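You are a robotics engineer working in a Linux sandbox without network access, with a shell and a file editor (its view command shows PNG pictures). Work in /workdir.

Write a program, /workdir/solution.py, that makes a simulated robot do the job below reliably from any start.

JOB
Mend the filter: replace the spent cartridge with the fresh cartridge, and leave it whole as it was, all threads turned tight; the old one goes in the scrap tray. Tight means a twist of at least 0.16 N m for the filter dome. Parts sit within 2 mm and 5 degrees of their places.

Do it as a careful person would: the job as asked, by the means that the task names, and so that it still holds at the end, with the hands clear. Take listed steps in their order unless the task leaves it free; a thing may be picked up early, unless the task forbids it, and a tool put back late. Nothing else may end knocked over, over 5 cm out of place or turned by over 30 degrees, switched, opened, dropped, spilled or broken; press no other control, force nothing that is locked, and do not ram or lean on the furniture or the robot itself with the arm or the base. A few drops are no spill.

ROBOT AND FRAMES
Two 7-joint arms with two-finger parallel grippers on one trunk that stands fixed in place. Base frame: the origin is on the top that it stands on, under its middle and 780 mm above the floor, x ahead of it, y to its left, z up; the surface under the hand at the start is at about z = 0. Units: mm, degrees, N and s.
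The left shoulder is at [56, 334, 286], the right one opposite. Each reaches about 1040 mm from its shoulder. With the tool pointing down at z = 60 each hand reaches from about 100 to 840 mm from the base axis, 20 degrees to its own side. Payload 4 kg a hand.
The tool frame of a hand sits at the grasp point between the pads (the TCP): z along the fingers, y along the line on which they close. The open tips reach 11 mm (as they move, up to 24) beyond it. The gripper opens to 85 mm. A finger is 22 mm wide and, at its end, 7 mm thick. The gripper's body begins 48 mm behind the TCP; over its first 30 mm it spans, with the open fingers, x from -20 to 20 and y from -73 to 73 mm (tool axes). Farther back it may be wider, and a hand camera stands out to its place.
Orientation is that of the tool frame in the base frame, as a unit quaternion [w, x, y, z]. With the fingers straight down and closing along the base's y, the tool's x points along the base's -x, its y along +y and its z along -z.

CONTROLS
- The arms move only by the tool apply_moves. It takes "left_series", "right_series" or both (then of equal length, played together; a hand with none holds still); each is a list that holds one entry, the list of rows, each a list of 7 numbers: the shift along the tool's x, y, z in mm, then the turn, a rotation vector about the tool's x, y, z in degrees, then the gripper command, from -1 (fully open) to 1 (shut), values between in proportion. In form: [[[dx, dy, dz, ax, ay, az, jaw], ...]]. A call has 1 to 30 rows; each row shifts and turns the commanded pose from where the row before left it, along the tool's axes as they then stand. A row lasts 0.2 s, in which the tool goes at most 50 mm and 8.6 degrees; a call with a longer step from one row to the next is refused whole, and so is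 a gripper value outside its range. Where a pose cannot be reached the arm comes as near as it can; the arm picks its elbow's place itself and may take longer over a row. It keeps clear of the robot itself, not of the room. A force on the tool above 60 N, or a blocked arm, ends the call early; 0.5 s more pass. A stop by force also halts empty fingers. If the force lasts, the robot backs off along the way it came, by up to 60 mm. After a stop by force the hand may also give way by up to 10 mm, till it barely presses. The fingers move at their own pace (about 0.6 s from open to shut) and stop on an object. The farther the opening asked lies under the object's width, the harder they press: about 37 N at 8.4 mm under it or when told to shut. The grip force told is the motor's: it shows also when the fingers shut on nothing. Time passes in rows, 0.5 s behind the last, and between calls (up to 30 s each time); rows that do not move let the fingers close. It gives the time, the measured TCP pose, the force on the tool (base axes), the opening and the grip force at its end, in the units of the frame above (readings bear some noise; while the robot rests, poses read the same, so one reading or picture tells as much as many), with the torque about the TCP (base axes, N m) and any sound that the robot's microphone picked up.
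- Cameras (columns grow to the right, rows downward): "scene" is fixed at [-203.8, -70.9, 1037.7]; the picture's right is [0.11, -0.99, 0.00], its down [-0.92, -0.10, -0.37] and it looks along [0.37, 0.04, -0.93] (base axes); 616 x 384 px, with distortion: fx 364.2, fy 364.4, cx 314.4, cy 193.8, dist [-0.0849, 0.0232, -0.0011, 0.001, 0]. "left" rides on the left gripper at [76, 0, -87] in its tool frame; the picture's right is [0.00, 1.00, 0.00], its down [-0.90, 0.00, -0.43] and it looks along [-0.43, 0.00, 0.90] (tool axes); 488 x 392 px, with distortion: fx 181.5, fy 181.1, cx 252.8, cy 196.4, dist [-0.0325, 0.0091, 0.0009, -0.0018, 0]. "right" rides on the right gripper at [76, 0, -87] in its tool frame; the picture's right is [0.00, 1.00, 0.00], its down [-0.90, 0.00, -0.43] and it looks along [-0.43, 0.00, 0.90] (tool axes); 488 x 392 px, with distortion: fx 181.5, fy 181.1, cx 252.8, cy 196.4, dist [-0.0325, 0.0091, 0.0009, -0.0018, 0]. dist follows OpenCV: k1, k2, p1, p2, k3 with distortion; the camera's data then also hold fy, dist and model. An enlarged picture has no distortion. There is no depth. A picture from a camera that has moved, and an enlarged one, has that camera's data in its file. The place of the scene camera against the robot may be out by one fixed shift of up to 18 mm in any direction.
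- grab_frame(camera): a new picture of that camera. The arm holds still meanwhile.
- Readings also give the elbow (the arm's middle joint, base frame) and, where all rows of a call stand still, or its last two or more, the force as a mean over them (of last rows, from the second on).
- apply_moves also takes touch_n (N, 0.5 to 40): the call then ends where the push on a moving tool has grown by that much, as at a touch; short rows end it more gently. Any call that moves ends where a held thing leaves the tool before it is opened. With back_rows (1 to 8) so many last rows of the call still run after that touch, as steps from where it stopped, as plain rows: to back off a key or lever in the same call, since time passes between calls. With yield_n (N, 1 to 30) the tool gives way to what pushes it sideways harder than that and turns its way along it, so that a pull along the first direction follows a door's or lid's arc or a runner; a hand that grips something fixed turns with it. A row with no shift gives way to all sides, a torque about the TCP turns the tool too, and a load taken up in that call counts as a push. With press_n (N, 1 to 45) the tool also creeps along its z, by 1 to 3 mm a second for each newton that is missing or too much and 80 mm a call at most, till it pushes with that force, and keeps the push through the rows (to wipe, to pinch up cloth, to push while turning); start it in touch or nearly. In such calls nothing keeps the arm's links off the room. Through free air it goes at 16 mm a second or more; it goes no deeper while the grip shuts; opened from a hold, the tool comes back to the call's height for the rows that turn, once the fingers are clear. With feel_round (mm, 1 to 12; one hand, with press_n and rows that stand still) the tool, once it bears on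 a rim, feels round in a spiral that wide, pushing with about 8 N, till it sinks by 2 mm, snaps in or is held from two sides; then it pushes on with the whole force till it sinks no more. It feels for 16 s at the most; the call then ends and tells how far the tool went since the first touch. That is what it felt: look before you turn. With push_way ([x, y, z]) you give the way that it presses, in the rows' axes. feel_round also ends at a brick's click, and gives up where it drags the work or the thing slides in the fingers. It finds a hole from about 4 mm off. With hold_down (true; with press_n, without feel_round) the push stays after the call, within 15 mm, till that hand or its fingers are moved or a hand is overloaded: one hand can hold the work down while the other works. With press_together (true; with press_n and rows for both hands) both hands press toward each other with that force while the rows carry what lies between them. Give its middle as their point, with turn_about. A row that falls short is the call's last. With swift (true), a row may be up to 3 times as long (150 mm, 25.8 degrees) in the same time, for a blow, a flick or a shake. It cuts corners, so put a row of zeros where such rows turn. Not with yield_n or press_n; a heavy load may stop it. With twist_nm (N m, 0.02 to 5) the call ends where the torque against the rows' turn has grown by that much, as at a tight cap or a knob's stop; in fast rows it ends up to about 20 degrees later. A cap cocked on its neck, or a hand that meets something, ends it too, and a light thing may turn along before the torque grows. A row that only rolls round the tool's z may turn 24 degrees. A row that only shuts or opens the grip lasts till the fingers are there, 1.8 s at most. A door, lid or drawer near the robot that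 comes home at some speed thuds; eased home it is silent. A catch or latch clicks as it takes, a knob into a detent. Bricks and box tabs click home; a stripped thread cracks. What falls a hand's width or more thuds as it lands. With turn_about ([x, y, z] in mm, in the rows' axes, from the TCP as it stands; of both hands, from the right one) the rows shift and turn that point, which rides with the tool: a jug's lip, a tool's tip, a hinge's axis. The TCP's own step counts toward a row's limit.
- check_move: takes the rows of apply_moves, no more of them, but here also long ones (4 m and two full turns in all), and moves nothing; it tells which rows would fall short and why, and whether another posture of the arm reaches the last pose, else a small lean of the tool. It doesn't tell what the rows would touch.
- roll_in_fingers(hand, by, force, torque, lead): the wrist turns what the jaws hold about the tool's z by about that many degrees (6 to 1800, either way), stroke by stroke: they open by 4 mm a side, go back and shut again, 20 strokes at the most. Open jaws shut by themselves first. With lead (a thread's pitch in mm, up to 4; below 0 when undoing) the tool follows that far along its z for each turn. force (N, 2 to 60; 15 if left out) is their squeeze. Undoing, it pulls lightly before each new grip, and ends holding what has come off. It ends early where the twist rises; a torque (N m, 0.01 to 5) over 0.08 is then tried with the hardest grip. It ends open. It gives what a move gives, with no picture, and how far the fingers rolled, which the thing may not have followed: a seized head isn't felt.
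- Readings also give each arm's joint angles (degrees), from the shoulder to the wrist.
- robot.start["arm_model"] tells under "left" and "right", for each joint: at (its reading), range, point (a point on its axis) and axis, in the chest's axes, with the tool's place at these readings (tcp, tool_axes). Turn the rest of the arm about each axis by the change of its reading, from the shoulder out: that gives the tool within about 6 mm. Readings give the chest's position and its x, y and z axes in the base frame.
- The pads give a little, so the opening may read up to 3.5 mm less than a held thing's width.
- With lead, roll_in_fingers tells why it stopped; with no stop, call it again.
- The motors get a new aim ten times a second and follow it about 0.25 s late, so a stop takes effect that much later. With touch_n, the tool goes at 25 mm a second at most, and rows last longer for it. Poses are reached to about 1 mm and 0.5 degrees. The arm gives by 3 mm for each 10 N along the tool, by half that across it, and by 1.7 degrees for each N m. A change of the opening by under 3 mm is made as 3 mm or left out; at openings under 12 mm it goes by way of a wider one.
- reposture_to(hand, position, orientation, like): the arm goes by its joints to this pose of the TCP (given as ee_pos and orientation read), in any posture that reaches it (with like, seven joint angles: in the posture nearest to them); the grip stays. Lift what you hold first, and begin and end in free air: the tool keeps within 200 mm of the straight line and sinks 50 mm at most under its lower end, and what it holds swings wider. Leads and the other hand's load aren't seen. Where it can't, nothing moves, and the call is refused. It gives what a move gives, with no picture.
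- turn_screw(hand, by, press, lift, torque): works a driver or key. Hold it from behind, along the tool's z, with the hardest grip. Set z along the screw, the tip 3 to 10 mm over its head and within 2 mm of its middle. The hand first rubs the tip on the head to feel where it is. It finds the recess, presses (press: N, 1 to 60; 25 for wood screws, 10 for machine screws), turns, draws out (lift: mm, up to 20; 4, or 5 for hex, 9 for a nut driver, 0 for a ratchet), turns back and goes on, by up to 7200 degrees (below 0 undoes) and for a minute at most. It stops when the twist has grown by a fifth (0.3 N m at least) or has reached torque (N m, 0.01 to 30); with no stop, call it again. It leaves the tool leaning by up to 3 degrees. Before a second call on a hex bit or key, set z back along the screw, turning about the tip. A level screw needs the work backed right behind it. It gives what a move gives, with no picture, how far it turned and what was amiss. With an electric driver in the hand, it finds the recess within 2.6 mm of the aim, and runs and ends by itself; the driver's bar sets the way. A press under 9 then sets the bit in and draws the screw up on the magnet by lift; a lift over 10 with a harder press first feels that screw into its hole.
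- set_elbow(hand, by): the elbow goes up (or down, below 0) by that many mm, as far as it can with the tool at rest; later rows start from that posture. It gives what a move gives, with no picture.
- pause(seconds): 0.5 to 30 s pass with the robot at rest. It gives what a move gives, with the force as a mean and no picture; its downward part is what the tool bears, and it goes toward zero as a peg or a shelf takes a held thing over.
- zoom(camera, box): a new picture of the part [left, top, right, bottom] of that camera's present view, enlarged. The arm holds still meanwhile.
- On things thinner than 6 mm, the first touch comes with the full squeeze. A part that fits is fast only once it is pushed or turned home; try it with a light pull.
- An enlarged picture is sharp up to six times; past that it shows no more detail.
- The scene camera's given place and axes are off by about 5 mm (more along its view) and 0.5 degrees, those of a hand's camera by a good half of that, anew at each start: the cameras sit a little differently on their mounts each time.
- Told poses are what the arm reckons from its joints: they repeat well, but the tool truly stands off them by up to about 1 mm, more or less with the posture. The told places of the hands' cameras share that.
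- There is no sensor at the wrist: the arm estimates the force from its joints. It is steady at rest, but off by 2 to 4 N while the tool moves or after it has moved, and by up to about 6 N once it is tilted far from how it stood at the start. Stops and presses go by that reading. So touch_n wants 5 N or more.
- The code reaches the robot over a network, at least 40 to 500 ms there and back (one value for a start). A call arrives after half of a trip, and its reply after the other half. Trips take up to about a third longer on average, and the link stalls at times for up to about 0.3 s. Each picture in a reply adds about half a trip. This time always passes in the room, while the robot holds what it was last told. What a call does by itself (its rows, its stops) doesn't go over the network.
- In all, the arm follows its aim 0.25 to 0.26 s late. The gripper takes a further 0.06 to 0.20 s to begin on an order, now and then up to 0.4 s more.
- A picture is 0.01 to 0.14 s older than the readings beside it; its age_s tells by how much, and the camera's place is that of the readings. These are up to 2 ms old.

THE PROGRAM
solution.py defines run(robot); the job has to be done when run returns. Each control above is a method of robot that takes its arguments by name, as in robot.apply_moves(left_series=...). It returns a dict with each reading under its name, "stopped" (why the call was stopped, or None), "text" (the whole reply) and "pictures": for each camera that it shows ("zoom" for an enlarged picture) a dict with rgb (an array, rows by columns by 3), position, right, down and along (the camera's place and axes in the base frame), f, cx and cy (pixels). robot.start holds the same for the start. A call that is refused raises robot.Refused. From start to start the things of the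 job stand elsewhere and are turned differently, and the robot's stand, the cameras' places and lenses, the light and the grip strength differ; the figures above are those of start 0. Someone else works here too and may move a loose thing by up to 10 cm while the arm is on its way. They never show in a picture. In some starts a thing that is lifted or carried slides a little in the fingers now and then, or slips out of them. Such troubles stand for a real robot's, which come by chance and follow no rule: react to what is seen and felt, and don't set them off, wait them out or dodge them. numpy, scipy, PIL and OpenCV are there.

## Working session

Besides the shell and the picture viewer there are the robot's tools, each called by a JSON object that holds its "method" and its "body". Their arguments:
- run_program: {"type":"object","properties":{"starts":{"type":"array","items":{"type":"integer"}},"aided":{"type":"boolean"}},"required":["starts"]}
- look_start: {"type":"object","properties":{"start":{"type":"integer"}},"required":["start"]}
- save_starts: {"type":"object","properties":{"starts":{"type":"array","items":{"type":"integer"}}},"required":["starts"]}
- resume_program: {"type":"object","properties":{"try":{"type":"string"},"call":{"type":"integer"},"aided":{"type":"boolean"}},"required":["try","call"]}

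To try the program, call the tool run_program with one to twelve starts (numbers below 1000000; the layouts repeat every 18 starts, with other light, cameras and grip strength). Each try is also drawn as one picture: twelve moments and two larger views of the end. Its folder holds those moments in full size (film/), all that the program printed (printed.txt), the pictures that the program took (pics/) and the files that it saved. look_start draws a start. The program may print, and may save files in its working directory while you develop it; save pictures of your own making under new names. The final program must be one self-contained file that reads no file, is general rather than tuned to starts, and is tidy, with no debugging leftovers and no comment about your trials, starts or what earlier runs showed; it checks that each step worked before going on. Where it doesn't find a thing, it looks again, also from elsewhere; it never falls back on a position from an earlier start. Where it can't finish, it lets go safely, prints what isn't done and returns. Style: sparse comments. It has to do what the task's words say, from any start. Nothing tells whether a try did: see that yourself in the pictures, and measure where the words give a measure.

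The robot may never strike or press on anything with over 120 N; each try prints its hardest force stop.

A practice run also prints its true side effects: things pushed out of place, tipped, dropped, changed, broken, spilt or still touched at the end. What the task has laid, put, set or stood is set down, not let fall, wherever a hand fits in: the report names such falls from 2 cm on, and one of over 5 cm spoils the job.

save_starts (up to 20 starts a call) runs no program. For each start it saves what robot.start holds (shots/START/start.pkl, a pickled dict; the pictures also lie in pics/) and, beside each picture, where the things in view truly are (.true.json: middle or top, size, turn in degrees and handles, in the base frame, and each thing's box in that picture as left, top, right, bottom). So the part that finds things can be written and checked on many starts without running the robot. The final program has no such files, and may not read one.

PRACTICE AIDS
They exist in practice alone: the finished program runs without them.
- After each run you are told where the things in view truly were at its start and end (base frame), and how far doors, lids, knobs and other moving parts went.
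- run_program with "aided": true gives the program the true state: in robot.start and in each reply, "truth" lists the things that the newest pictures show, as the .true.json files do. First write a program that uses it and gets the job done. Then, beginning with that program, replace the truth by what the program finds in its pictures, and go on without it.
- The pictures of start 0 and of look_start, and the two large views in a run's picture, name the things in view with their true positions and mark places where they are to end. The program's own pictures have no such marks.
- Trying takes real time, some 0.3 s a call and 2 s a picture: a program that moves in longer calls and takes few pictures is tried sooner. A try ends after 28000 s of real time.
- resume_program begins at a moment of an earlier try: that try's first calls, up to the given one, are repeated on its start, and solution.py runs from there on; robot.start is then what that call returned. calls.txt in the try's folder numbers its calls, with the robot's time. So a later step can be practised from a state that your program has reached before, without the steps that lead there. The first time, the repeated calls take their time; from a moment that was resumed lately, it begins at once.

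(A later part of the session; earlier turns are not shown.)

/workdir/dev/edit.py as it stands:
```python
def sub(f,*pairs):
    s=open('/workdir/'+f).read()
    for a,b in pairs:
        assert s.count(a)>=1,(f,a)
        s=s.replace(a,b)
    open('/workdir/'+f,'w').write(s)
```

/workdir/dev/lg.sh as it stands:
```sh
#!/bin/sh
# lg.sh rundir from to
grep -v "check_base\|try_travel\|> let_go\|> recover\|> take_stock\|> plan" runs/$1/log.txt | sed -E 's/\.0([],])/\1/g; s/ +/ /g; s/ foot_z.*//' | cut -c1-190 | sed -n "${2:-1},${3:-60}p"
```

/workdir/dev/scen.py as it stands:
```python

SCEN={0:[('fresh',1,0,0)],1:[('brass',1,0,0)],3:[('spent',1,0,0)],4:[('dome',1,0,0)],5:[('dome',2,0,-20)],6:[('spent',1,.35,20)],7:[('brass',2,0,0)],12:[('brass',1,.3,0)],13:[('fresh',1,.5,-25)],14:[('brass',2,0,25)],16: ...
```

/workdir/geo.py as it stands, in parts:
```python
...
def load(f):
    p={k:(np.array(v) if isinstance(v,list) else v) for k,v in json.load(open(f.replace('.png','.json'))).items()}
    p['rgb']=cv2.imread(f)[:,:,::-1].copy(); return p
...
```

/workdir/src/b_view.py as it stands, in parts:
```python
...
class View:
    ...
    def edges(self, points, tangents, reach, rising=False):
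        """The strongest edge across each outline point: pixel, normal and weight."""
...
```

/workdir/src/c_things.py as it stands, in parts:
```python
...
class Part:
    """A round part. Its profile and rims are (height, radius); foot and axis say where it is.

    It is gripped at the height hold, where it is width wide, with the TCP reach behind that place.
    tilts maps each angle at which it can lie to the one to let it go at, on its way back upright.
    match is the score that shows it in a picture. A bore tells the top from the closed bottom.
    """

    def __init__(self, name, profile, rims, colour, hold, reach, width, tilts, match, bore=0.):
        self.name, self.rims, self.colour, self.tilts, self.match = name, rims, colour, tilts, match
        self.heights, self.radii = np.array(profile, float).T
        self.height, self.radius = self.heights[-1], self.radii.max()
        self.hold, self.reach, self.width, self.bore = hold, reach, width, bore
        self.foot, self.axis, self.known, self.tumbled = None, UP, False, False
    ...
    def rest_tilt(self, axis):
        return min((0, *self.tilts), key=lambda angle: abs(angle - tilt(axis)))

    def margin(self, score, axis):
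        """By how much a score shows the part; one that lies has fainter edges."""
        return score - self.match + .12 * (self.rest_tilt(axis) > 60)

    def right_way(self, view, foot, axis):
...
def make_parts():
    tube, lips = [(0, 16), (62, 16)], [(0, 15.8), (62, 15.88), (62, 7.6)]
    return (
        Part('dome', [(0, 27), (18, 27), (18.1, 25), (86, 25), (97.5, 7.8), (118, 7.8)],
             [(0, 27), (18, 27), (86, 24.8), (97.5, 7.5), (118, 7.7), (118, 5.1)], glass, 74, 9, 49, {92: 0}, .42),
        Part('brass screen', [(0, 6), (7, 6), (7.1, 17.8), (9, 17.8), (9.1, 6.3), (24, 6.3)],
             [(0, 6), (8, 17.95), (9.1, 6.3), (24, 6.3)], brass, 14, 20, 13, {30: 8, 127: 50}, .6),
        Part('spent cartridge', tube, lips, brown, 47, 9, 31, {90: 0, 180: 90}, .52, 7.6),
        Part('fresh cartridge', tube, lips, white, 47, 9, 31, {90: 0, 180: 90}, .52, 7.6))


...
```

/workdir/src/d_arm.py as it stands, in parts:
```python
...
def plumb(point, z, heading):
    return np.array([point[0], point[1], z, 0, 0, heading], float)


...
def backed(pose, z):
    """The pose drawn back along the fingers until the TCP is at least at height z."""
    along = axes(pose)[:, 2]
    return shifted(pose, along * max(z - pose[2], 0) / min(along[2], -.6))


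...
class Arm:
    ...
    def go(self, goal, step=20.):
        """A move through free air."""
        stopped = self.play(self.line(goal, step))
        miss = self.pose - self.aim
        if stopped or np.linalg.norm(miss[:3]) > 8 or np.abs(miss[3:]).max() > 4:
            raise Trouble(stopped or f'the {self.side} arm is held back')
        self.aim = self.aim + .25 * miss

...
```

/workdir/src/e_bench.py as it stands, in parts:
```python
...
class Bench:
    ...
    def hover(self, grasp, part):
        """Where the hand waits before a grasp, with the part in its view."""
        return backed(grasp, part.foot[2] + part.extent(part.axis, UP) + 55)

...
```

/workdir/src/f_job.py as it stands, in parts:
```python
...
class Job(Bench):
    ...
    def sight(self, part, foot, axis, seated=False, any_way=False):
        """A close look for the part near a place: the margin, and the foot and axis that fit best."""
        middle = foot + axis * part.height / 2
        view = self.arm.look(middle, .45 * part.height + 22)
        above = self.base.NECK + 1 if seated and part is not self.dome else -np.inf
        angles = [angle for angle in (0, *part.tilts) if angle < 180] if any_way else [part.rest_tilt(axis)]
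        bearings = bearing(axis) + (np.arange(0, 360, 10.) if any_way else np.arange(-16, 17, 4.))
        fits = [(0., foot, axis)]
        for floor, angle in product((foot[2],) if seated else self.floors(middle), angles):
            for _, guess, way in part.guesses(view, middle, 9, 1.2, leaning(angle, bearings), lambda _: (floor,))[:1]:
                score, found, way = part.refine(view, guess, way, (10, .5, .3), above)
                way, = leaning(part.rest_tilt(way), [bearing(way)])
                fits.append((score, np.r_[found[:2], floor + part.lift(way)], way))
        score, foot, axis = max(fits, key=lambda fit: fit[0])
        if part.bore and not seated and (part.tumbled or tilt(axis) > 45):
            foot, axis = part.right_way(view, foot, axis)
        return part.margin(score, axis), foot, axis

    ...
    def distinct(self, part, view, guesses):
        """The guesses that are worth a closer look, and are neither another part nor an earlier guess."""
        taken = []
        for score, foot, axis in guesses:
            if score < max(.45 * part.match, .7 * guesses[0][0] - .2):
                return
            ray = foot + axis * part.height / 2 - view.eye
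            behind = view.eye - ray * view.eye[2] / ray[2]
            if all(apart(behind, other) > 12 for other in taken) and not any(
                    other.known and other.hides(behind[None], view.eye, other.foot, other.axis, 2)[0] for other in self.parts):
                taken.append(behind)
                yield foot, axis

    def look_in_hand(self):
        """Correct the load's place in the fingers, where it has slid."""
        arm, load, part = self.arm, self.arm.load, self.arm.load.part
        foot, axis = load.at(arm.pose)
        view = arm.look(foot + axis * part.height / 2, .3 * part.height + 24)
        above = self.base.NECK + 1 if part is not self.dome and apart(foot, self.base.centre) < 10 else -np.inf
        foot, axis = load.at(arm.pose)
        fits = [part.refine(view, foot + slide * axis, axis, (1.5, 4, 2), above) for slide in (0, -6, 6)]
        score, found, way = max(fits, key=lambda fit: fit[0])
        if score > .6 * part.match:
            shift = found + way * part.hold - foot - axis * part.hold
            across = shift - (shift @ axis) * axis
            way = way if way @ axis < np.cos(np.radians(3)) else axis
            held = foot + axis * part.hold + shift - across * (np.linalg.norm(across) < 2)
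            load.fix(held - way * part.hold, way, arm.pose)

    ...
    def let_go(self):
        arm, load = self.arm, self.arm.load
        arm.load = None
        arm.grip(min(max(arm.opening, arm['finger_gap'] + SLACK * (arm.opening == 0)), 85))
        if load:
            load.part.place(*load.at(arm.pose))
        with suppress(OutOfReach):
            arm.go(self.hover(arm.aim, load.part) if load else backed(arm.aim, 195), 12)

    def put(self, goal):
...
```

View /tmp/m.png

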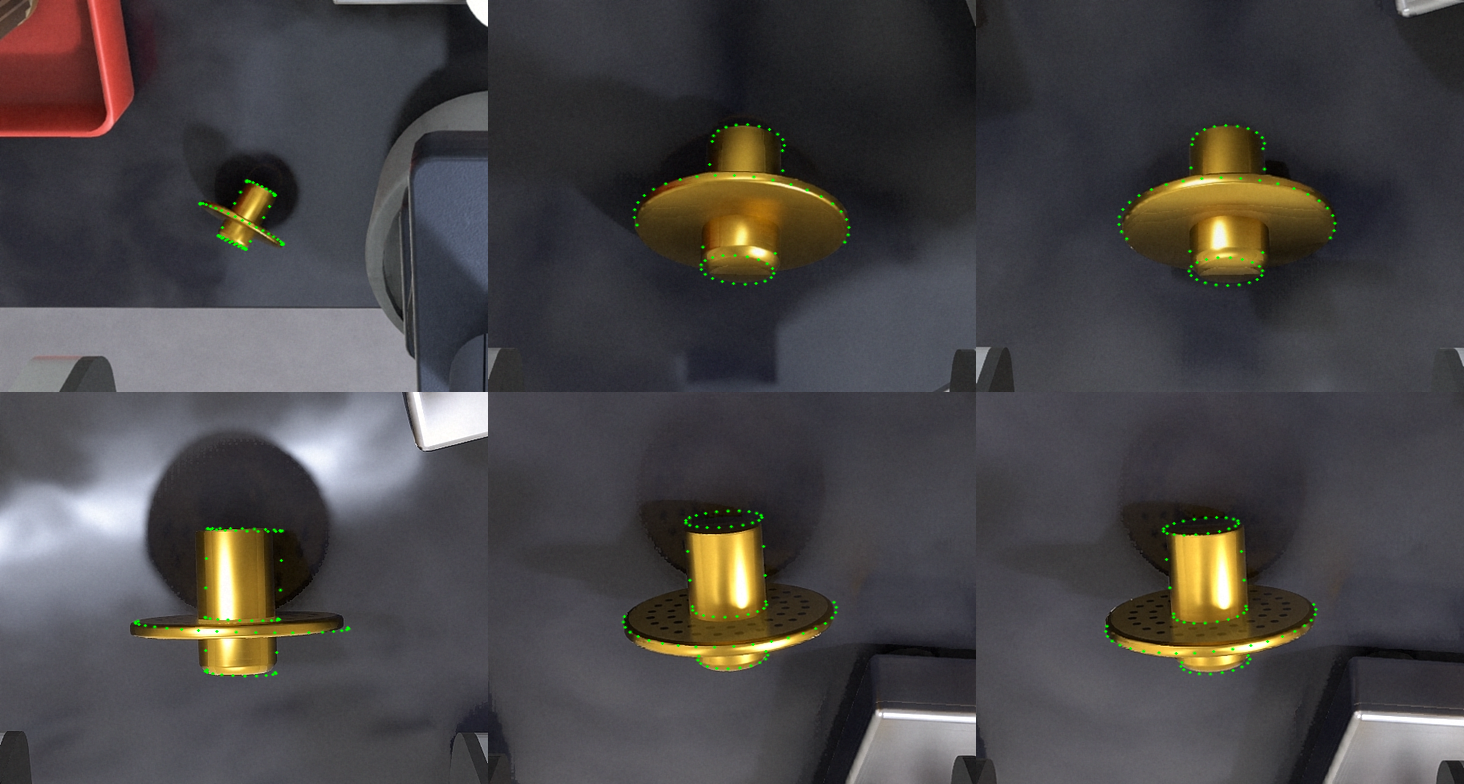

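```bash
cd /workdir && dev/lg.sh 027_start12 1 400 | grep -A120 DROPPED | grep -v "sight.* = (-0.[2-9]" | grep -v "swing\|feel.*False\|> lower\|< take\|> put" | cut -c1-165| head -48; echo; dev/lg.sh 027_start17 1 400 | grep -A120 DROPPED | grep "plan\|sight.*(0\|heard" | cut -c1-160 | head -24
```

```text
 334 DROPPED brass [185.1, -14.1, 100]
 334 PRINT Setback: the brass screen slipped out of the fingers (on purpose)
 344 - sight spent [116.9, -5.4, 22] [0, 0, 1] = (0.32, [116.7, -5.6, 22], [0, 0, 1]) TRUE mid [117, -5, 53] tilt 0
 344 > search brass
 351 - sight brass [195.3, 15.4, 0] [0, 0, 1] = (0.10, [189.2, 15.3, 19.6], [0.8, 0, -0.6]) TRUE mid [199, 16, 13] tilt 127
 356 - sight brass [193.8, 15.3, 19.6] [0.8, 0, -0.6] = (0.13, [189.4, 15.3, 19.6], [0.8, 0, -0.6]) TRUE mid [199, 16, 13] tilt 127
 361 > take spent tray
 361 < plan = (tray, [116.7, -5.6, 78, 0, 0, 19.5], load(slant 0 foot [ 0. 0. 56.])) 
 370 - sight spent [116.7, -5.6, 22] [0, 0, 1] True = (0.30, [116.4, -5.7, 22], [0, 0, 1]) TRUE mid [117, -5, 53] tilt 0
 402 - look_in_hand = None load(slant -0 foot [-0. 0. 55.9]) foot [83.1, 182.1, 44.1] TRUE mid [83, 182, 75] tilt 0
 423 - feel [82.5, 182.2, 49.9, 0, 0, 47.1] 6 2.50 = True [82.2, 182.6, 59.6, 0, 0.1, 47.1] F [-1.4, -2.5, 1]
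 424 - look_in_hand = None load(slant -0 foot [-0. 0. 55.8]) foot [82.1, 182.6, 3.8] TRUE mid [83, 183, 35] tilt 0
 429 - sight spent [81.7, 181.9, 3.9] [0, 0, 1] = (0.32, [81.6, 181.6, 4], [0, 0, 1]) TRUE mid [82, 182, 35] tilt 0
 429 > take fresh seat
 429 < plan = (seat, [175.5, -117.3, 56, 0, 0, -48.9], load(slant 0 foot [ 0. 0. 56.])) 
 436 - sight fresh [175.5, -117.3, 0] [0, 0, 1] False = (0.22, [176, -117, 0], [0, 0, 1]) TRUE mid [177, -117, 31] tilt 0
 452 PRINT Setback: the fingers missed the fresh cartridge
 463 > search fresh
 470 - sight fresh [213.3, -205.7, 0] [0, 0, 1] = (0.25, [212.5, -207.6, 0], [0, 0, 1]) TRUE mid [214, -207, 31] tilt 0
 472 - sight fresh [132.7, -4.3, 38] [0, 0, 1] = (0.11, [132.2, -4.2, 38], [0, 0, 1]) TRUE mid [214, -207, 31] tilt 0
 472 > take fresh seat
 488 > calibrate
 513 mount left [0, -3.5, 1.1, 0, 0.1, 0] 0.92 [116.6, -5.1, 0] -89.8
 513 < plan = (seat, [212.5, -207.6, 56, 0, 0, -83.9], load(slant 0 foot [ 0. 0. 56.])) 
 524 - sight fresh [212.5, -207.6, 0] [0, 0, 1] False = (0.30, [213.7, -206.7, 0], [0, 0, 1]) TRUE mid [214, -207, 31] tilt 0
 550 - look_in_hand = None load(slant -0 foot [-0. -0. 57.4]) foot [116.3, -5.4, 52] TRUE mid [116, -5, 84] tilt 0
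 559 - feel [117.1, -5.6, 69.4, 0, 0, 20.1] 6 2.50 = True [116.8, -5.8, 77.6, -0.1, 0.1, 20.5] F [-0.9, 0.6, 2.2]
 561 - look_in_hand = None load(slant -0 foot [-0. -0. 55.8]) foot [116.6, -6.2, 21.8] TRUE mid [117, -6, 53] tilt 0
 568 - sight fresh [116.8, -5.6, 22] [0, 0, 1] = (0.23, [116.8, -5.8, 22], [0, 0, 1]) TRUE mid [117, -6, 53] tilt 0
 568 > take brass seat
 568 < plan = (clear, [199.3, 15.3, 28, 0, 15, 0.1], load(slant 112 foot [-7.4 0. 10.7])) 
 578 - sight brass [189.4, 15.3, 19.6] [0.8, 0, -0.6] False = (-0.01, [189.7, 15.9, 19.6], [0.8, 0.07, -0.6]) TRUE mid [199, 16, 13] tilt 127
 578 PRINT Setback: the brass screen is not where it was seen
 591 - sight fresh [116.5, -4.6, 22] [0, 0, 1] = (0.29, [116.5, -5.9, 22], [0, 0, 1]) TRUE mid [117, -6, 53] tilt 0
 591 > search brass
 597 - sight brass [195, 17.7, 0] [0, 0, 1] = (0.10, [188.9, 15.9, 19.6], [0.8, 0.01, -0.6]) TRUE mid [199, 16, 13] tilt 127
 601 - sight brass [193.5, 15.1, 19.6] [0.8, 0, -0.6] = (0.11, [188.8, 15.9, 19.6], [0.8, 0.01, -0.6]) TRUE mid [199, 16, 13] tilt 127
 609 - sight brass [195.3, 17.4, 0] [0, 0, 1] = (0.06, [188.9, 15.2, 19.6], [0.8, 0.01, -0.6]) TRUE mid [199, 16, 13] tilt 127
 613 - sight brass [191.1, 14.9, 19.6] [0.77, 0.21, -0.6] = (0.07, [188.9, 15.1, 19.6], [0.8, 0.01, -0.6]) TRUE mid [199, 16, 13] tilt 127
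 625 - sight brass [195.4, 14, 0] [0, 0, 1] = (0.04, [188.5, 16.5, 19.6], [0.8, 0.01, -0.6]) TRUE mid [199, 16, 13] tilt 127
 631 - sight brass [204.1, 18.3, 37.6] [-0.8, 0, -0.6] = (0.08, [188.5, 16.4, 19.6], [0.8, 0.01, -0.6]) TRUE mid [199, 16, 13] tilt 127
 640 - sight brass [197.5, 21.4, 0] [0, 0, 1] = (0.15, [189.1, 15.8, 19.6], [0.8, 0, -0.6]) TRUE mid [199, 16, 13] tilt 127
 644 - sight brass [205.8, 11.3, 19.6] [-0.69, 0.4, -0.6] = (0.15, [189.1, 15.8, 19.6], [0.8, 0, -0.6]) TRUE mid [199, 16, 13] tilt 127
 648 > take brass seat
 648 < plan = (aside, [207.4, 15.8, 26.7, 0, -45, -179.8], load(slant -82 foot [ 7.9 -0. 18. ])) 
 662 - sight brass [189.1, 15.8, 19.6] [0.8, 0, -0.6] False = (0.07, [189.3, 16.2, 19.6], [0.8, -0.03, -0.6]) TRUE mid [199, 16, 13] tilt 127
 695 - look_in_hand = None load(slant -82 foot [ 7.9 -0. 18. ]) foot [193.9, -68.5, 52.9] TRUE mid [187, -75, 60] tilt 50
 715 - feel [196, -67.3, 18.5, 0, 32, 37.7] 6 2.50 = True [195.9, -67.5, 28.9, 0, 32.1, 37.6] F [1.7, -1.1, 4.3]

 443 - sight fresh [134.1, -1.7, 38] [0, 0, 1] = (0.08, [132.9, -4.3, 38], [0, 0, 1]) TRUE mid [199, -140, 16] tilt 91
 457 - sight fresh [173.3, -154, 16] [0.87, 0.5, 0] = (0.33, [170, -152.1, 16], [0.92, 0.39, 0]) TRUE mid [199, -140, 16] tilt 91
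 500 < plan = (clear, [210.3, -134.9, 28, 0, 15, -156.9], load(slant -105 foot [45.4 0. 0.3])) 
 513 - sight fresh [170, -152.1, 16] [0.92, 0.39, 0] False = (0.39, [170.9, -152.3, 16], [0.92, 0.4, 0]) TRUE mid [199, -140, 16] tilt 91
 549 - sight fresh [163.2, -84, 16.1] [0.78, 0.62, -0] = (0.41, [162.9, -84.6, 16], [0.78, 0.62, 0]) TRUE mid [187, -66, 16] tilt 91
 549 < plan = (aside, [205.3, -51, 28.3, 0, 30, 38.4], load(slant 60 foot [-40.7 -0. 37.7])) 
 561 - sight fresh [162.9, -84.6, 16] [0.78, 0.62, 0] False = (0.16, [209.6, -47.9, 16], [-0.78, -0.62, -0]) TRUE mid [187, -66, 16] tilt 91
 561 < plan = (aside, [167.1, -81.5, 28.3, 0, 30, -141.7], load(slant 60 foot [-40.7 0. 37.7])) 
 575 - sight fresh [209.6, -47.9, 16] [-0.78, -0.62, -0] False = (0.33, [210.8, -46.1, 16], [-0.78, -0.62, 0]) TRUE mid [187, -66, 16] tilt 91
 633 - sight fresh [196.5, -54.7, -0.6] [0, -0, 1] = (0.30, [194.9, -54.5, 0], [0, 0, 1]) TRUE mid [195, -55, 31] tilt 0
 633 < plan = (seat, [194.9, -54.5, 56, 0, 0, -0.3], load(slant 0 foot [ 0. 0. 56.])) 
 639 - sight fresh [194.9, -54.5, 0] [0, 0, 1] False = (0.38, [194.2, -54.8, 0], [0, 0, 1]) TRUE mid [195, -55, 31] tilt 0
 681 - sight fresh [116.5, -4.8, 22] [0, 0, 1] = (0.25, [116.8, -4, 22], [0, 0, 1]) TRUE mid [117, -4, 53] tilt 0
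 698 < plan = (seat, [58.3, 95, 34, 0, 0, 89.7], load(slant 0 foot [ 0. 0. 34.])) 
 706 - sight brass [58.3, 95, 0] [0, 0, 1] False = (0.23, [58.3, 94.8, 0], [0, 0, 1]) TRUE mid [58, 95, 12] tilt 0
 746 - sight brass [116.8, -4.6, 77] [0, 0, 1] = (0.28, [116.7, -4.1, 77], [0, 0, 1]) TRUE mid [117, -4, 89] tilt 0
 746 < plan = (seat, [177, 114.9, 83, 0, 0, 14.9], load(slant 0 foot [ 0. 0. 83.])) 
 751 - sight dome [177, 114.9, 0] [0, 0, 1] False = (0.15, [176.8, 114.7, 0], [0, 0, 1]) TRUE mid [177, 115, 59] tilt 0
 796 - sight dome [116.4, -5.2, 26] [0, 0, 1] = (0.18, [117.4, -4.5, 26], [0, 0, 1]) TRUE mid [116, -5, 85] tilt 0
```

```bash
cd /workdir/dev && python - <<'EOF'
from edit import sub
sub('src/c_things.py',
("    match is the score that shows it in a picture. A bore","    match holds the scores that show it in a picture, standing and lying. A bore"),
('''        """By how much a score shows the part; one that lies has fainter edges."""
        return score - self.match + .12 * (self.rest_tilt(axis) > 60)
''','''        return score - self.match[self.rest_tilt(axis) > 60]
'''),
("{92: 0}, .42)","{92: 0}, (.42, .3))"),("127: 50}, .6)","127: 50}, (.6, .39))"),("180: 90}, .52, 7.6)","180: 90}, (.52, .45), 7.6)"))
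sub('src/f_job.py',
("max(.45 * part.match,","max(.45 * part.match[0],"),("if score > .6 * part.match:","if score > .6 * part.match[0]:"),
("fits.append((score, np.r_","fits.append((score - .1 * (floor == self.base.NECK), np.r_"),
("""            arm.go(self.hover(arm.aim, load.part) if load else backed(arm.aim, 195), 12)
""","""            arm.go(self.hover(arm.aim, load.part) if load else backed(arm.aim, 145), 12)
            if not load:
                arm.go(plumb(arm.aim, max(arm.aim[2], 195), arm.aim[5]), 12)
"""))
EOF
cd /workdir && ./mk.sh dev/hooks.py dev/scen.py dev/drop.py
```

```text
(no output)
```

{"method": "run_program", "body": {"starts": [5,6,7,13,16], "aided": true}}

```text
start 5: the program ran to its end; ended at 1317 s after 927 calls; force stops 0; side effects: none; picture: runs/028_start5/film.png
truly, at the start (base frame, mm): fresh cartridge middle [176.0, -174.0, 31.0], turned -57.0 degrees; filter dome middle [117.0, -5.0, 79.0], turned -90.0 degrees; filter scrap top [87.0, 200.0, 4.0], turned -90.0 degrees; cleaner plug middle [648.0, -350.0, 150.0], turned -90.0 degrees; filter leaflet middle [357.0, -245.0, 115.0], turned -90.0 degrees; cleaner lid middle [498.0, -500.0, 124.0], turned to -0.0 degrees (shut 0.0, open 95.0); cleaner cord middle [616.0, -377.0, 36.0]; measuring jug middle [560.0, 220.0, 73.0], turned 78.0 degrees; rinsing bowl middle [320.0, 220.0, 40.0], turned -90.0 degrees; funnel middle [555.0, 10.0, 63.0], turned -65.0 degrees; ultrasonic cleaner middle [490.0, -500.0, 61.0], turned -90.0 degrees; cleaner power button middle [402.0, -525.0, 59.0], slid to -0.0 (shut 0.0, open 2.0); kitchen scale middle [335.0, 15.0, 9.0], turned -86.0 degrees; kitchen scale tare button middle [253.0, -46.0, 19.0], slid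 to -0.0 (shut 0.0, open 2.0); tarry glass downstem middle [238.0, -404.0, 8.0], turned -97.0 degrees; wide tarry glass bowl middle [300.0, -490.0, 27.0], turned -90.0 degrees
truly, at the end (base frame, mm): filter dome middle [116.0, -4.0, 79.0], turned -117.0 degrees; spent cartridge middle [86.0, 179.0, 35.0], turned -53.0 degrees; filter scrap top [87.0, 200.0, 4.0], turned -90.0 degrees; cleaner lid middle [498.0, -500.0, 124.0], turned to -0.0 degrees (shut 0.0, open 95.0); filter base middle [116.0, 7.0, 19.0], turned -91.0 degrees; kitchen scale tare button middle [253.0, -46.0, 19.0], slid to -0.0 (shut 0.0, open 2.0); cleaner plug middle [648.0, -350.0, 150.0], turned -90.0 degrees; bottle cap middle [470.0, -700.0, 143.0], turned -90.0 degrees; ultrasonic cleaner middle [490.0, -500.0, 61.0], turned -90.0 degrees; kitchen scale middle [335.0, 15.0, 9.0], turned -86.0 degrees; scrap tray middle [87.0, 200.0, 14.0], turned -90.0 degrees; cartridge stand middle [87.0, -205.0, 9.0], turned -68.0 degrees; wide tarry glass bowl middle [300.0, -490.0, 27.0], turned -90.0 degrees; monitor plug middle [648.0, -720.0, 150.0], turned -90.0 degrees; bottle of cleaning alcohol middle [470.0, -700.0, 74.0], turned -90.0 degrees; cleaner cord middle [616.0, -377.0, 36.0]
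truly, parts that move: cleaner lid turns from 0 (shut) to 95 (open) degrees: -0 at the start, -0 to -0 on the way, -0 at the end; cleaner power button slides from 0 (shut) to 2 (open) mm: -0 at the start, -0 to -0 on the way, -0 at the end; kitchen scale tare button slides from 0 (shut) to 2 (open) mm: -0 at the start, -0 to -0 on the way, -0 at the end; glass cleaner bottle trigger turns from 0 (shut) to 20 (open) degrees: -0 at the start, -0 to -0 on the way, -0 at the end
616 Setback: the dome slipped out of the fingers (on purpose)
887 Setback: the dome slipped out of the fingers
1316 Done: the fresh cartridge is in, the dome is tight, and the spent cartridge is in the tray.

start 6: the program ran to its end; ended at 436 s after 387 calls; force stops 0; side effects: none; picture: runs/028_start6/film.png
truly, at the start (base frame, mm): fresh cartridge middle [181.0, 148.0, 31.0], turned -157.0 degrees; filter dome middle [117.0, -5.0, 79.0], turned -90.0 degrees; filter scrap top [87.0, 200.0, 4.0], turned -90.0 degrees; kitchen scale middle [335.0, 15.0, 9.0], turned -86.0 degrees; kitchen scale tare button middle [253.0, -46.0, 19.0], slid to -0.0 (shut 0.0, open 2.0); funnel middle [555.0, 10.0, 63.0], turned -65.0 degrees; filter leaflet middle [357.0, -245.0, 115.0], turned -90.0 degrees; rinsing bowl middle [320.0, 220.0, 40.0], turned -90.0 degrees; measuring jug middle [560.0, 220.0, 73.0], turned 78.0 degrees; filter base middle [117.0, 6.0, 19.0], turned -90.0 degrees
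truly, at the end (base frame, mm): fresh cartridge middle [181.0, 148.0, 31.0], turned -157.0 degrees; brass screen middle [177.0, 45.0, 12.0], turned -87.0 degrees; filter dome middle [186.0, -84.0, 59.0], turned 63.0 degrees; spent cartridge middle [49.0, 63.0, 16.0], turned -98.0 degrees; filter scrap top [87.0, 200.0, 4.0], turned -90.0 degrees; filter base middle [117.0, 6.0, 19.0], turned -90.0 degrees; kitchen scale tare button middle [253.0, -46.0, 19.0], slid to -0.0 (shut 0.0, open 2.0); cartridge stand middle [97.0, -175.0, 9.0], turned -90.0 degrees; kitchen scale middle [335.0, 15.0, 9.0], turned -86.0 degrees; scrap tray middle [87.0, 200.0, 14.0], turned -90.0 degrees; rinsing bowl middle [320.0, 220.0, 40.0], turned -90.0 degrees; filter leaflet middle [357.0, -245.0, 115.0], turned -90.0 degrees; measuring jug middle [560.0, 220.0, 73.0], turned 78.0 degrees
truly, parts that move: kitchen scale tare button slides from 0 (shut) to 2 (open) mm: -0 at the start, -0 to -0 on the way, -0 at the end
334 Setback: the spent cartridge slipped out of the fingers (on purpose)
355 Setback: neither hand could take the spent cartridge where it was
374 Setback: neither hand could take the spent cartridge where it was
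394 Setback: neither hand could take the spent cartridge where it was
414 Setback: neither hand could take the spent cartridge where it was
433 Setback: neither hand could take the spent cartridge where it was
436 Not done: the spent cartridge is not in the tray; the fresh cartridge is not in the filter; the brass screen is not on t

start 7: the program ran to its end; ended at 991 s after 888 calls; force stops 0; side effects: none; picture: runs/028_start7/film.png
truly, at the start (base frame, mm): fresh cartridge middle [168.0, -108.0, 31.0], turned 67.0 degrees; filter dome middle [117.0, -5.0, 79.0], turned -90.0 degrees; filter scrap top [87.0, 200.0, 4.0], turned -90.0 degrees; measuring jug middle [560.0, 220.0, 73.0], turned 78.0 degrees; rinsing bowl middle [320.0, 220.0, 40.0], turned -90.0 degrees; filter leaflet middle [357.0, -245.0, 115.0], turned -90.0 degrees; funnel middle [555.0, 10.0, 63.0], turned -65.0 degrees; kitchen scale middle [335.0, 15.0, 9.0], turned -86.0 degrees; cleaner plug middle [648.0, -350.0, 150.0], turned -90.0 degrees; kitchen scale tare button middle [253.0, -46.0, 19.0], slid to -0.0 (shut 0.0, open 2.0); cleaner lid middle [498.0, -500.0, 124.0], turned to -0.0 degrees (shut 0.0, open 95.0); cleaner cord middle [616.0, -377.0, 36.0]; scrap tray middle [87.0, 200.0, 14.0], turned -90.0 degrees; filter base middle [117.0, 6.0, 19.0], turned -90.0 degrees
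truly, at the end (base frame, mm): filter dome middle [117.0, -5.0, 79.0], turned 79.0 degrees; spent cartridge middle [81.0, 183.0, 35.0], turned -63.0 degrees; filter scrap top [87.0, 200.0, 4.0], turned -90.0 degrees; filter base middle [118.0, 6.0, 19.0], turned -92.0 degrees; kitchen scale tare button middle [253.0, -46.0, 19.0], slid to -0.0 (shut 0.0, open 2.0); cartridge stand middle [97.0, -175.0, 9.0], turned -90.0 degrees; kitchen scale middle [335.0, 15.0, 9.0], turned -86.0 degrees; scrap tray middle [87.0, 200.0, 14.0], turned -90.0 degrees; rinsing bowl middle [320.0, 220.0, 40.0], turned -90.0 degrees; filter leaflet middle [357.0, -245.0, 115.0], turned -90.0 degrees; measuring jug middle [560.0, 220.0, 73.0], turned 78.0 degrees
truly, parts that move: kitchen scale tare button slides from 0 (shut) to 2 (open) mm: -0 at the start, -0 to -0 on the way, -0 at the end; cleaner lid turns from 0 (shut) to 95 (open) degrees: -0 at the start, -0 to -0 on the way, -0 at the end
426 Setback: the brass screen slipped out of the fingers (on purpose)
458 Setback: the fingers missed the brass screen
991 Done: the fresh cartridge is in, the dome is tight, and the spent cartridge is in the tray.

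start 13: the program ran to its end; ended at 1359 s after 1145 calls; force stops 0; side effects: none; picture: runs/028_start13/film.png
truly, at the start (base frame, mm): fresh cartridge middle [172.0, -173.0, 31.0], turned -135.0 degrees; filter dome middle [117.0, -5.0, 79.0], turned -90.0 degrees; filter scrap top [87.0, 200.0, 4.0], turned -90.0 degrees; measuring jug middle [560.0, 220.0, 73.0], turned 78.0 degrees; rinsing bowl middle [320.0, 220.0, 40.0], turned -90.0 degrees; funnel middle [555.0, 10.0, 63.0], turned -65.0 degrees; filter leaflet middle [357.0, -245.0, 115.0], turned -90.0 degrees; kitchen scale middle [335.0, 15.0, 9.0], turned -86.0 degrees; cleaner plug middle [648.0, -350.0, 150.0], turned -90.0 degrees; kitchen scale tare button middle [253.0, -46.0, 19.0], slid to -0.0 (shut 0.0, open 2.0); cleaner lid middle [498.0, -500.0, 124.0], turned to -0.0 degrees (shut 0.0, open 95.0); cleaner cord middle [616.0, -377.0, 36.0]; scrap tray middle [87.0, 200.0, 14.0], turned -90.0 degrees; filter base middle [117.0, 6.0, 19.0], turned -90.0 degrees
truly, at the end (base frame, mm): fresh cartridge middle [188.0, -156.0, 16.0], turned -106.0 degrees; brass screen middle [201.0, -69.0, 12.0], turned -159.0 degrees; filter dome middle [167.0, 95.0, 59.0], turned 106.0 degrees; spent cartridge middle [86.0, 182.0, 35.0], turned -73.0 degrees; cartridge stand middle [97.0, -175.0, 9.0], turned -90.0 degrees; kitchen scale tare button middle [253.0, -46.0, 19.0], slid to -0.0 (shut 0.0, open 2.0); filter base middle [117.0, 6.0, 19.0], turned -90.0 degrees; filter leaflet middle [357.0, -245.0, 115.0], turned -90.0 degrees; kitchen scale middle [335.0, 15.0, 9.0], turned -86.0 degrees; cleaner lid middle [498.0, -500.0, 124.0], turned to -0.0 degrees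 (shut 0.0, open 95.0); tarry glass downstem middle [238.0, -404.0, 8.0], turned -97.0 degrees; cleaner plug middle [648.0, -350.0, 150.0], turned -90.0 degrees; bottle cap middle [470.0, -700.0, 143.0], turned -90.0 degrees; cleaner power button middle [402.0, -525.0, 59.0], slid to -0.0 (shut 0.0, open 2.0); ultrasonic cleaner middle [490.0, -500.0, 61.0], turned -90.0 degrees; scrap tray middle [87.0, 200.0, 14.0], turned -90.0 degrees
truly, parts that move: kitchen scale tare button slides from 0 (shut) to 2 (open) mm: -0 at the start, -0 to -0 on the way, -0 at the end; cleaner lid turns from 0 (shut) to 95 (open) degrees: -0 at the start, -0 to -0 on the way, -0 at the end; cleaner power button slides from 0 (shut) to 2 (open) mm: -0 at the start, -0 to -0 on the way, -0 at the end
413 Setback: the fresh cartridge is not where it was seen
462 Setback: the fresh cartridge slipped out of the fingers (on purpose)
1242 Setback: the fresh cartridge did not go down to its place
1271 Setback: the fresh cartridge did not go down to its place
1300 Setback: the fresh cartridge did not go down to its place
1328 Setback: the fresh cartridge did not go down to its place
1354 Setback: the fresh cartridge did not go down to its place
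1359 Not done: the fresh cartridge is not in the filter; the brass screen is not on the fresh cartridge; the dome is not scre

start 16: the program ran to its end; ended at 1117 s after 821 calls; force stops 0; side effects: none; picture: runs/028_start16/film.png
truly, at the start (base frame, mm): fresh cartridge middle [167.0, -115.0, 31.0], turned -43.0 degrees; filter dome middle [117.0, -5.0, 79.0], turned -90.0 degrees; filter scrap top [87.0, 200.0, 4.0], turned -90.0 degrees; measuring jug middle [560.0, 220.0, 73.0], turned 78.0 degrees; filter leaflet middle [357.0, -245.0, 115.0], turned -90.0 degrees; rinsing bowl middle [320.0, 220.0, 40.0], turned -90.0 degrees; funnel middle [555.0, 10.0, 63.0], turned -65.0 degrees; kitchen scale middle [335.0, 15.0, 9.0], turned -86.0 degrees; kitchen scale tare button middle [253.0, -46.0, 19.0], slid to -0.0 (shut 0.0, open 2.0); cleaner plug middle [648.0, -350.0, 150.0], turned -90.0 degrees; cleaner cord middle [616.0, -377.0, 36.0]; cleaner lid middle [498.0, -500.0, 124.0], turned to -0.0 degrees (shut 0.0, open 95.0); filter base middle [117.0, 6.0, 19.0], turned -90.0 degrees
truly, at the end (base frame, mm): filter dome middle [118.0, -4.0, 79.0], turned -24.0 degrees; spent cartridge middle [95.0, 185.0, 35.0], turned -74.0 degrees; filter scrap top [87.0, 200.0, 4.0], turned -90.0 degrees; cleaner lid middle [498.0, -500.0, 124.0], turned to -0.0 degrees (shut 0.0, open 95.0); filter base middle [119.0, 7.0, 19.0], turned -93.0 degrees; kitchen scale tare button middle [253.0, -46.0, 19.0], slid to -0.0 (shut 0.0, open 2.0); cleaner plug middle [648.0, -350.0, 150.0], turned -90.0 degrees; bottle cap middle [470.0, -700.0, 143.0], turned -90.0 degrees; cartridge stand middle [97.0, -175.0, 9.0], turned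 -90.0 degrees; ultrasonic cleaner middle [490.0, -500.0, 61.0], turned -90.0 degrees; kitchen scale middle [335.0, 15.0, 9.0], turned -86.0 degrees; scrap tray middle [87.0, 200.0, 14.0], turned -90.0 degrees; wide tarry glass bowl middle [300.0, -490.0, 27.0], turned -90.0 degrees; monitor plug middle [648.0, -720.0, 150.0], turned -90.0 degrees; bottle of cleaning alcohol middle [470.0, -700.0, 74.0], turned -90.0 degrees; cleaner cord middle [616.0, -377.0, 36.0]
truly, parts that move: kitchen scale tare button slides from 0 (shut) to 2 (open) mm: -0 at the start, -0 to -0 on the way, -0 at the end; cleaner lid turns from 0 (shut) to 95 (open) degrees: -0 at the start, -0 to -0 on the way, -0 at the end; top desk drawer unit drawer slides from 0 (shut) to 405 (open) mm: 0 at the start, 0 to 0 on the way, 0 at the end; glass cleaner bottle trigger turns from 0 (shut) to 20 (open) degrees: -0 at the start, -0 to -0 on the way, -0 at the end
277 Setback: the dome slipped out of the fingers (on purpose)
1117 Done: the fresh cartridge is in, the dome is tight, and the spent cartridge is in the tray.
```

```bash
cd /workdir && dev/lg.sh 028_start5 1 600 | grep -A150 DROPPED | grep "plan\|sight.*(0\|heard\|PRINT\|stopped\|> lower\|in_hand\|True \[" | cut -c1-160 | head -40; echo;  dev/lg.sh 028_start13 1 900 | grep -A300 DROPPED | grep "plan\|sight.*(0\|heard\|PRINT\|stopped\|> lower" | cut -c1-160 | head -48
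```

```text
 616 PRINT Setback: the dome slipped out of the fingers (on purpose)
 629 - sight brass [117.4, -4.7, 77] [0, 0, 1] = (0.26, [117.9, -5.8, 77], [0, 0, 1]) TRUE mid [117, -6, 89] tilt 0
 709 - sight dome [88.6, -92, 0] [0, 0, 1] = (0.16, [127.7, -99.7, 28], [-0.98, 0.17, -0.03]) TRUE mid [69, -89, 26] tilt 92
 714 < plan = (clear, [57.2, -87.3, 34.1, 0, -15, -190], load(slant 107 foot [-70.8 0. -12.6])) 
 725 - sight dome [127.7, -99.7, 28] [-0.98, 0.17, -0.03] False = (0.03, [127.4, -99.9, 28], [-0.98, 0.18, -0.03]) TRUE mid [69, -89, 26] tilt 92
 758 - look_in_hand = None load(slant 107 foot [-70.5 0. -12.6]) foot [154.4, -97.6, 72.7] TRUE mid [167, -155, 70] tilt 92
 758 > lower [167.4, -154.7, 0] -77.16 clear
 773 - feel [170.2, -166.8, 24.1, 0, -15, -77.2] 6 2.50 = True [170.4, -167.4, 34.5, 0, -15, -77.2] F [-0.8, 1.9, 0.1]
 775 - look_in_hand = None load(slant 107 foot [-70.5 0. -12.6]) foot [154.5, -97.9, 28.4] TRUE mid [167, -155, 26] tilt 92
 780 - sight dome [154.6, -97.7, 28.3] [0.22, -0.97, -0.03] = (0.02, [153.9, -97.9, 28], [0.22, -0.97, -0.03]) TRUE mid [167, -155, 26] tilt 92
 780 < plan = (aside, [171.3, -174.4, 33.2, 0, 30, -77.2], load(slant 62 foot [-65.3 0. 43.7])) 
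 786 - sight dome [153.9, -97.9, 28] [0.22, -0.97, -0.03] False = (0.24, [153.9, -97.7, 28], [0.22, -0.97, -0.03]) TRUE mid [167, -155, 26] tilt 92
 824 - look_in_hand = None load(slant 62 foot [-69.6 0. 46. ]) foot [168, 95.5, 39] TRUE mid [165, 96, 103] tilt 0
 824 > lower [167.4, 95.3, 0] -4.98 aside
 846 - feel [159.5, 96, 73.1, 0, -62, -5] 6 2.50 = True [160, 95.6, 78.4, -0.5, -62.1, -4.5] F [-1.6, 1.8, -0.2]
 847 - look_in_hand = None load(slant 62 foot [-68.2 -0. 42.9]) foot [165.9, 94.9, -2] TRUE mid [165, 96, 59] tilt 0
 854 - sight dome [165.9, 94.9, -2] [-0, 0, 1] = (0.12, [165.9, 95.1, 0], [0, 0, 1]) TRUE mid [165, 96, 59] tilt 0
 854 < plan = (seat, [165.9, 95.1, 83, 0, 0, 44.7], load(slant 0 foot [ 0. 0. 83.])) 
 867 - sight dome [165.9, 95.1, 0] [0, 0, 1] False = (0.19, [165.3, 95.6, 0], [0, 0, 1]) TRUE mid [165, 96, 59] tilt 0
 886 stopped: stopped in row 5 (left hand): the held thing left the tool; the commanded pose is now the measured one
 887 PRINT Setback: the dome slipped out of the fingers
 900 - sight brass [117.6, -4.5, 77] [0, 0, 1] = (0.29, [118, -5.6, 77], [0, 0, 1]) TRUE mid [117, -6, 89] tilt 0
 909 - sight dome [169.2, 94.1, 0] [0, 0, 1] = (0.30, [167.5, 94.4, 0], [0, 0, 1]) TRUE mid [167, 95, 59] tilt 0
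 909 < plan = (seat, [167.5, 94.4, 83, 0, 0, 25], load(slant 0 foot [ 0. 0. 83.])) 
 916 - sight dome [167.5, 94.4, 0] [0, 0, 1] False = (0.16, [167.5, 95.1, 0], [0, 0, 1]) TRUE mid [167, 95, 59] tilt 0
 938 - look_in_hand = None load(slant 0 foot [-0. 0. 84.1]) foot [117.1, -4.7, 115.9] TRUE mid [117, -5, 175] tilt 0
 938 > lower [117.5, -4.6, 26] -29.69 seat
 956 - feel [117.5, -4.6, 100.1, 0, 0, -29.7] 6 2.50 = True [117.6, -4, 109.9, -0.1, 0.1, -30] F [-1.9, -0.2, 1.4]
 957 - look_in_hand = None load(slant -0 foot [-0. 0. 84.1]) foot [117.4, -4.1, 25.8] TRUE mid [118, -4, 85] tilt 0
 965 - sight dome [118, -4.2, 26] [0, 0, 1] = (0.21, [117.9, -4.3, 26], [0, 0, 1]) TRUE mid [118, -4, 85] tilt 0
 993 - twist -30 4 = (-19.65, -0.07, stopped in row 7 (left hand): the torque grew by the amount ) z 108.4 h 21 F -0.5 T 0.29
 1063 - twist -30 4 = (-18.24, 0.00, stopped in row 6 (left hand): the torque grew by the amount ) z 107.0 h 22 F 0.2 T 0.16
 1184 - twist -30 4 = (-11.78, -0.03, stopped in row 5 (left hand): the torque grew by the amount ) z 103.6 h 29 F -0.7 T 0.08
 1231 - twist -27.22 4 = (-16.52, 0.75, stopped in row 7 (left hand): the torque grew by the amount ) z 102.5 h -99 F 0.4 T -0.06
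 1276 - twist -30 4 = (0.49, 0.74, stopped in row 2 (left hand): the torque grew by the amount ) z 102.0 h 57 F -1.5 T -0.1
 1308 - feel [116.5, -3.6, 154, 0, 0, 47.9] 7 2 = True [116.3, -4, 162.3, 0.2, -0.2, 47.9] F [-1, 2.1, 0.9]
 1316 - sight spent [85.3, 179.5, 4] [0, 0, 1] = (0.29, [86.3, 178.7, 4], [0, 0, 1]) TRUE mid [86, 179, 35] tilt 0
 1316 PRINT Done: the fresh cartridge is in, the dome is tight, and the spent cartridge is in the tray.

 462 PRINT Setback: the fresh cartridge slipped out of the fingers (on purpose)
 492 - sight fresh [185.3, -107, 16] [-0.71, -0.71, 0] = (0.33, [185.4, -109, 16], [-0.74, -0.67, 0]) TRUE mid [163, -130, 16] tilt 91
 495 < plan = (clear, [153, -138.5, 28, 0, -15, -137.7], load(slant 105 foot [-45.4 0. 0.3])) 
 507 - sight fresh [185.4, -109, 16] [-0.74, -0.67, 0] False = (0.24, [184.5, -110.1, 16], [-0.74, -0.68, 0]) TRUE mid [163, -130, 16] tilt 91
 530 > lower [186.8, -174.2, 0] -85.57 clear
 546 - sight fresh [184.2, -142.9, 12.9] [0.07, -1, 0] = (0.13, [184.3, -145, 16], [0.09, -1, 0]) TRUE mid [187, -175, 16] tilt 91
 546 < plan = (clear, [188.6, -195.1, 28, 0, 15, -85.1], load(slant 75 foot [-45.4 -0. 24.6])) 
 557 - sight fresh [184.3, -145, 16] [0.09, -1, 0] False = (0.18, [184.3, -143.9, 16], [0.08, -1, 0]) TRUE mid [187, -175, 16] tilt 91
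 583 > lower [186.8, -154.2, 0] -85.01 clear
 607 - sight fresh [184.5, -123.2, 16] [0.09, -1, -0] = (0.20, [184.5, -124.3, 16], [0.09, -1, 0]) TRUE mid [188, -155, 16] tilt 91
 607 < plan = (clear, [189, -174.4, 28, 0, 15, -84.8], load(slant 75 foot [-45.4 0. 24.6])) 
 613 - sight fresh [184.5, -124.3, 16] [0.09, -1, 0] False = (0.20, [184.5, -124.3, 16], [0.09, -1, 0]) TRUE mid [188, -155, 16] tilt 91
 633 > lower [186.8, -154.2, 0] -85.01 clear
 650 - sight fresh [183.8, -123.8, 15.5] [0.09, -1, 0] = (0.19, [184.4, -124.9, 16], [0.09, -1, 0]) TRUE mid [187, -156, 16] tilt 91
 650 < plan = (clear, [189, -175, 28, 0, 15, -84.7], load(slant 75 foot [-45.4 0. 24.6])) 
 656 - sight fresh [184.4, -124.9, 16] [0.09, -1, 0] False = (0.19, [184.3, -124.8, 16], [0.09, -1, 0]) TRUE mid [187, -156, 16] tilt 91
 681 > lower [186.8, -154.2, 0] -85.01 clear
 701 - sight fresh [184.3, -123.2, 15.8] [0.08, -1, 0] = (0.20, [184.3, -124.2, 16], [0.09, -1, 0]) TRUE mid [187, -155, 16] tilt 91
 701 < plan = (clear, [188.8, -174.3, 28, 0, 15, -84.8], load(slant 75 foot [-45.4 0. 24.6])) 
 707 - sight fresh [184.3, -124.2, 16] [0.09, -1, 0] False = (0.20, [184.3, -124.2, 16], [0.09, -1, 0]) TRUE mid [187, -155, 16] tilt 91
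 729 > lower [186.8, -154.2, 0] -85.01 clear
 748 - sight fresh [184.2, -123.6, 15.7] [0.08, -1, -0] = (0.19, [184.8, -124.5, 16], [0.07, -1, 0]) TRUE mid [187, -155, 16] tilt 91
 748 < plan = (clear, [188.5, -174.6, 28, 0, 15, -85.7], load(slant 75 foot [-45.4 0. 24.6])) 
 755 - sight fresh [184.8, -124.5, 16] [0.07, -1, 0] False = (0.17, [184.8, -124.5, 16], [0.07, -1, 0]) TRUE mid [187, -155, 16] tilt 91
 781 > lower [186.8, -154.2, 0] -85.01 clear
 802 - sight fresh [184.8, -123.6, 15.7] [0.08, -1, 0] = (0.20, [184.9, -124.4, 16], [0.09, -1, 0]) TRUE mid [188, -155, 16] tilt 91
 802 < plan = (clear, [189.3, -174.5, 28, 0, 15, -84.9], load(slant 75 foot [-45.4 0. 24.6])) 
 809 - sight fresh [184.9, -124.4, 16] [0.09, -1, 0] False = (0.20, [184.9, -124.4, 16], [0.09, -1, 0]) TRUE mid [188, -155, 16] tilt 91
 829 > lower [186.8, -154.2, 0] -85.01 clear
 853 - sight fresh [184.5, -123, 14] [0.09, -1, 0] = (0.21, [184.9, -123.7, 16], [0.08, -1, 0]) TRUE mid [187, -155, 16] tilt 91
 853 < plan = (clear, [189, -173.7, 28, 0, 15, -85.3], load(slant 75 foot [-45.4 -0. 24.6])) 
 861 - sight fresh [184.9, -123.7, 16] [0.08, -1, 0] False = (0.20, [184.6, -123.7, 16], [0.08, -1, 0]) TRUE mid [187, -155, 16] tilt 91
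 878 > lower [186.8, -154.2, 0] -85.01 clear
 893 - sight fresh [184, -122.9, 16.5] [0.08, -1, -0.01] = (0.21, [184, -123.7, 16], [0.08, -1, 0]) TRUE mid [187, -155, 16] tilt 91
 893 < plan = (clear, [188.2, -173.7, 28, 0, 15, -85.2], load(slant 75 foot [-45.4 -0. 24.6])) 
 900 - sight fresh [184, -123.7, 16] [0.08, -1, 0] False = (0.20, [184, -124, 16], [0.08, -1, 0]) TRUE mid [187, -155, 16] tilt 91
 920 > lower [186.8, -154.2, 0] -85.01 clear
 937 - sight fresh [184.2, -123.4, 15.2] [0.09, -1, 0] = (0.20, [184, -124.5, 16], [0.09, -1, 0]) TRUE mid [187, -155, 16] tilt 91
 937 < plan = (clear, [188.7, -174.4, 28, 0, 15, -84.5], load(slant 75 foot [-45.4 0. 24.6])) 
 944 - sight fresh [184, -124.5, 16] [0.09, -1, 0] False = (0.19, [183.9, -124.5, 16], [0.1, -1, 0]) TRUE mid [187, -155, 16] tilt 91
 964 > lower [186.8, -154.2, 0] -85.01 clear
 978 - sight fresh [183.8, -123, 15.1] [0.09, -1, -0] = (0.20, [184.3, -123.7, 16], [0.08, -1, 0]) TRUE mid [187, -154, 16] tilt 91
 978 < plan = (clear, [188.4, -173.7, 28, 0, 15, -85.2], load(slant 75 foot [-45.4 0. 24.6])) 
 986 - sight fresh [184.3, -123.7, 16] [0.08, -1, 0] False = (0.18, [184.2, -123.6, 16], [0.09, -1, 0]) TRUE mid [187, -154, 16] tilt 91
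 1010 > lower [186.8, -154.2, 0] -85.01 clear
 1027 - sight fresh [184.6, -123.3, 16] [0.09, -1, 0] = (0.17, [184.7, -124.4, 16], [0.08, -1, 0]) TRUE mid [188, -155, 16] tilt 91
 1027 < plan = (clear, [188.8, -174.5, 28, 0, 15, -85.4], load(slant 75 foot [-45.4 0. 24.6])) 
 1034 - sight fresh [184.7, -124.4, 16] [0.08, -1, 0] False = (0.18, [184.7, -124.4, 16], [0.08, -1, 0]) TRUE mid [188, -155, 16] tilt 91
```

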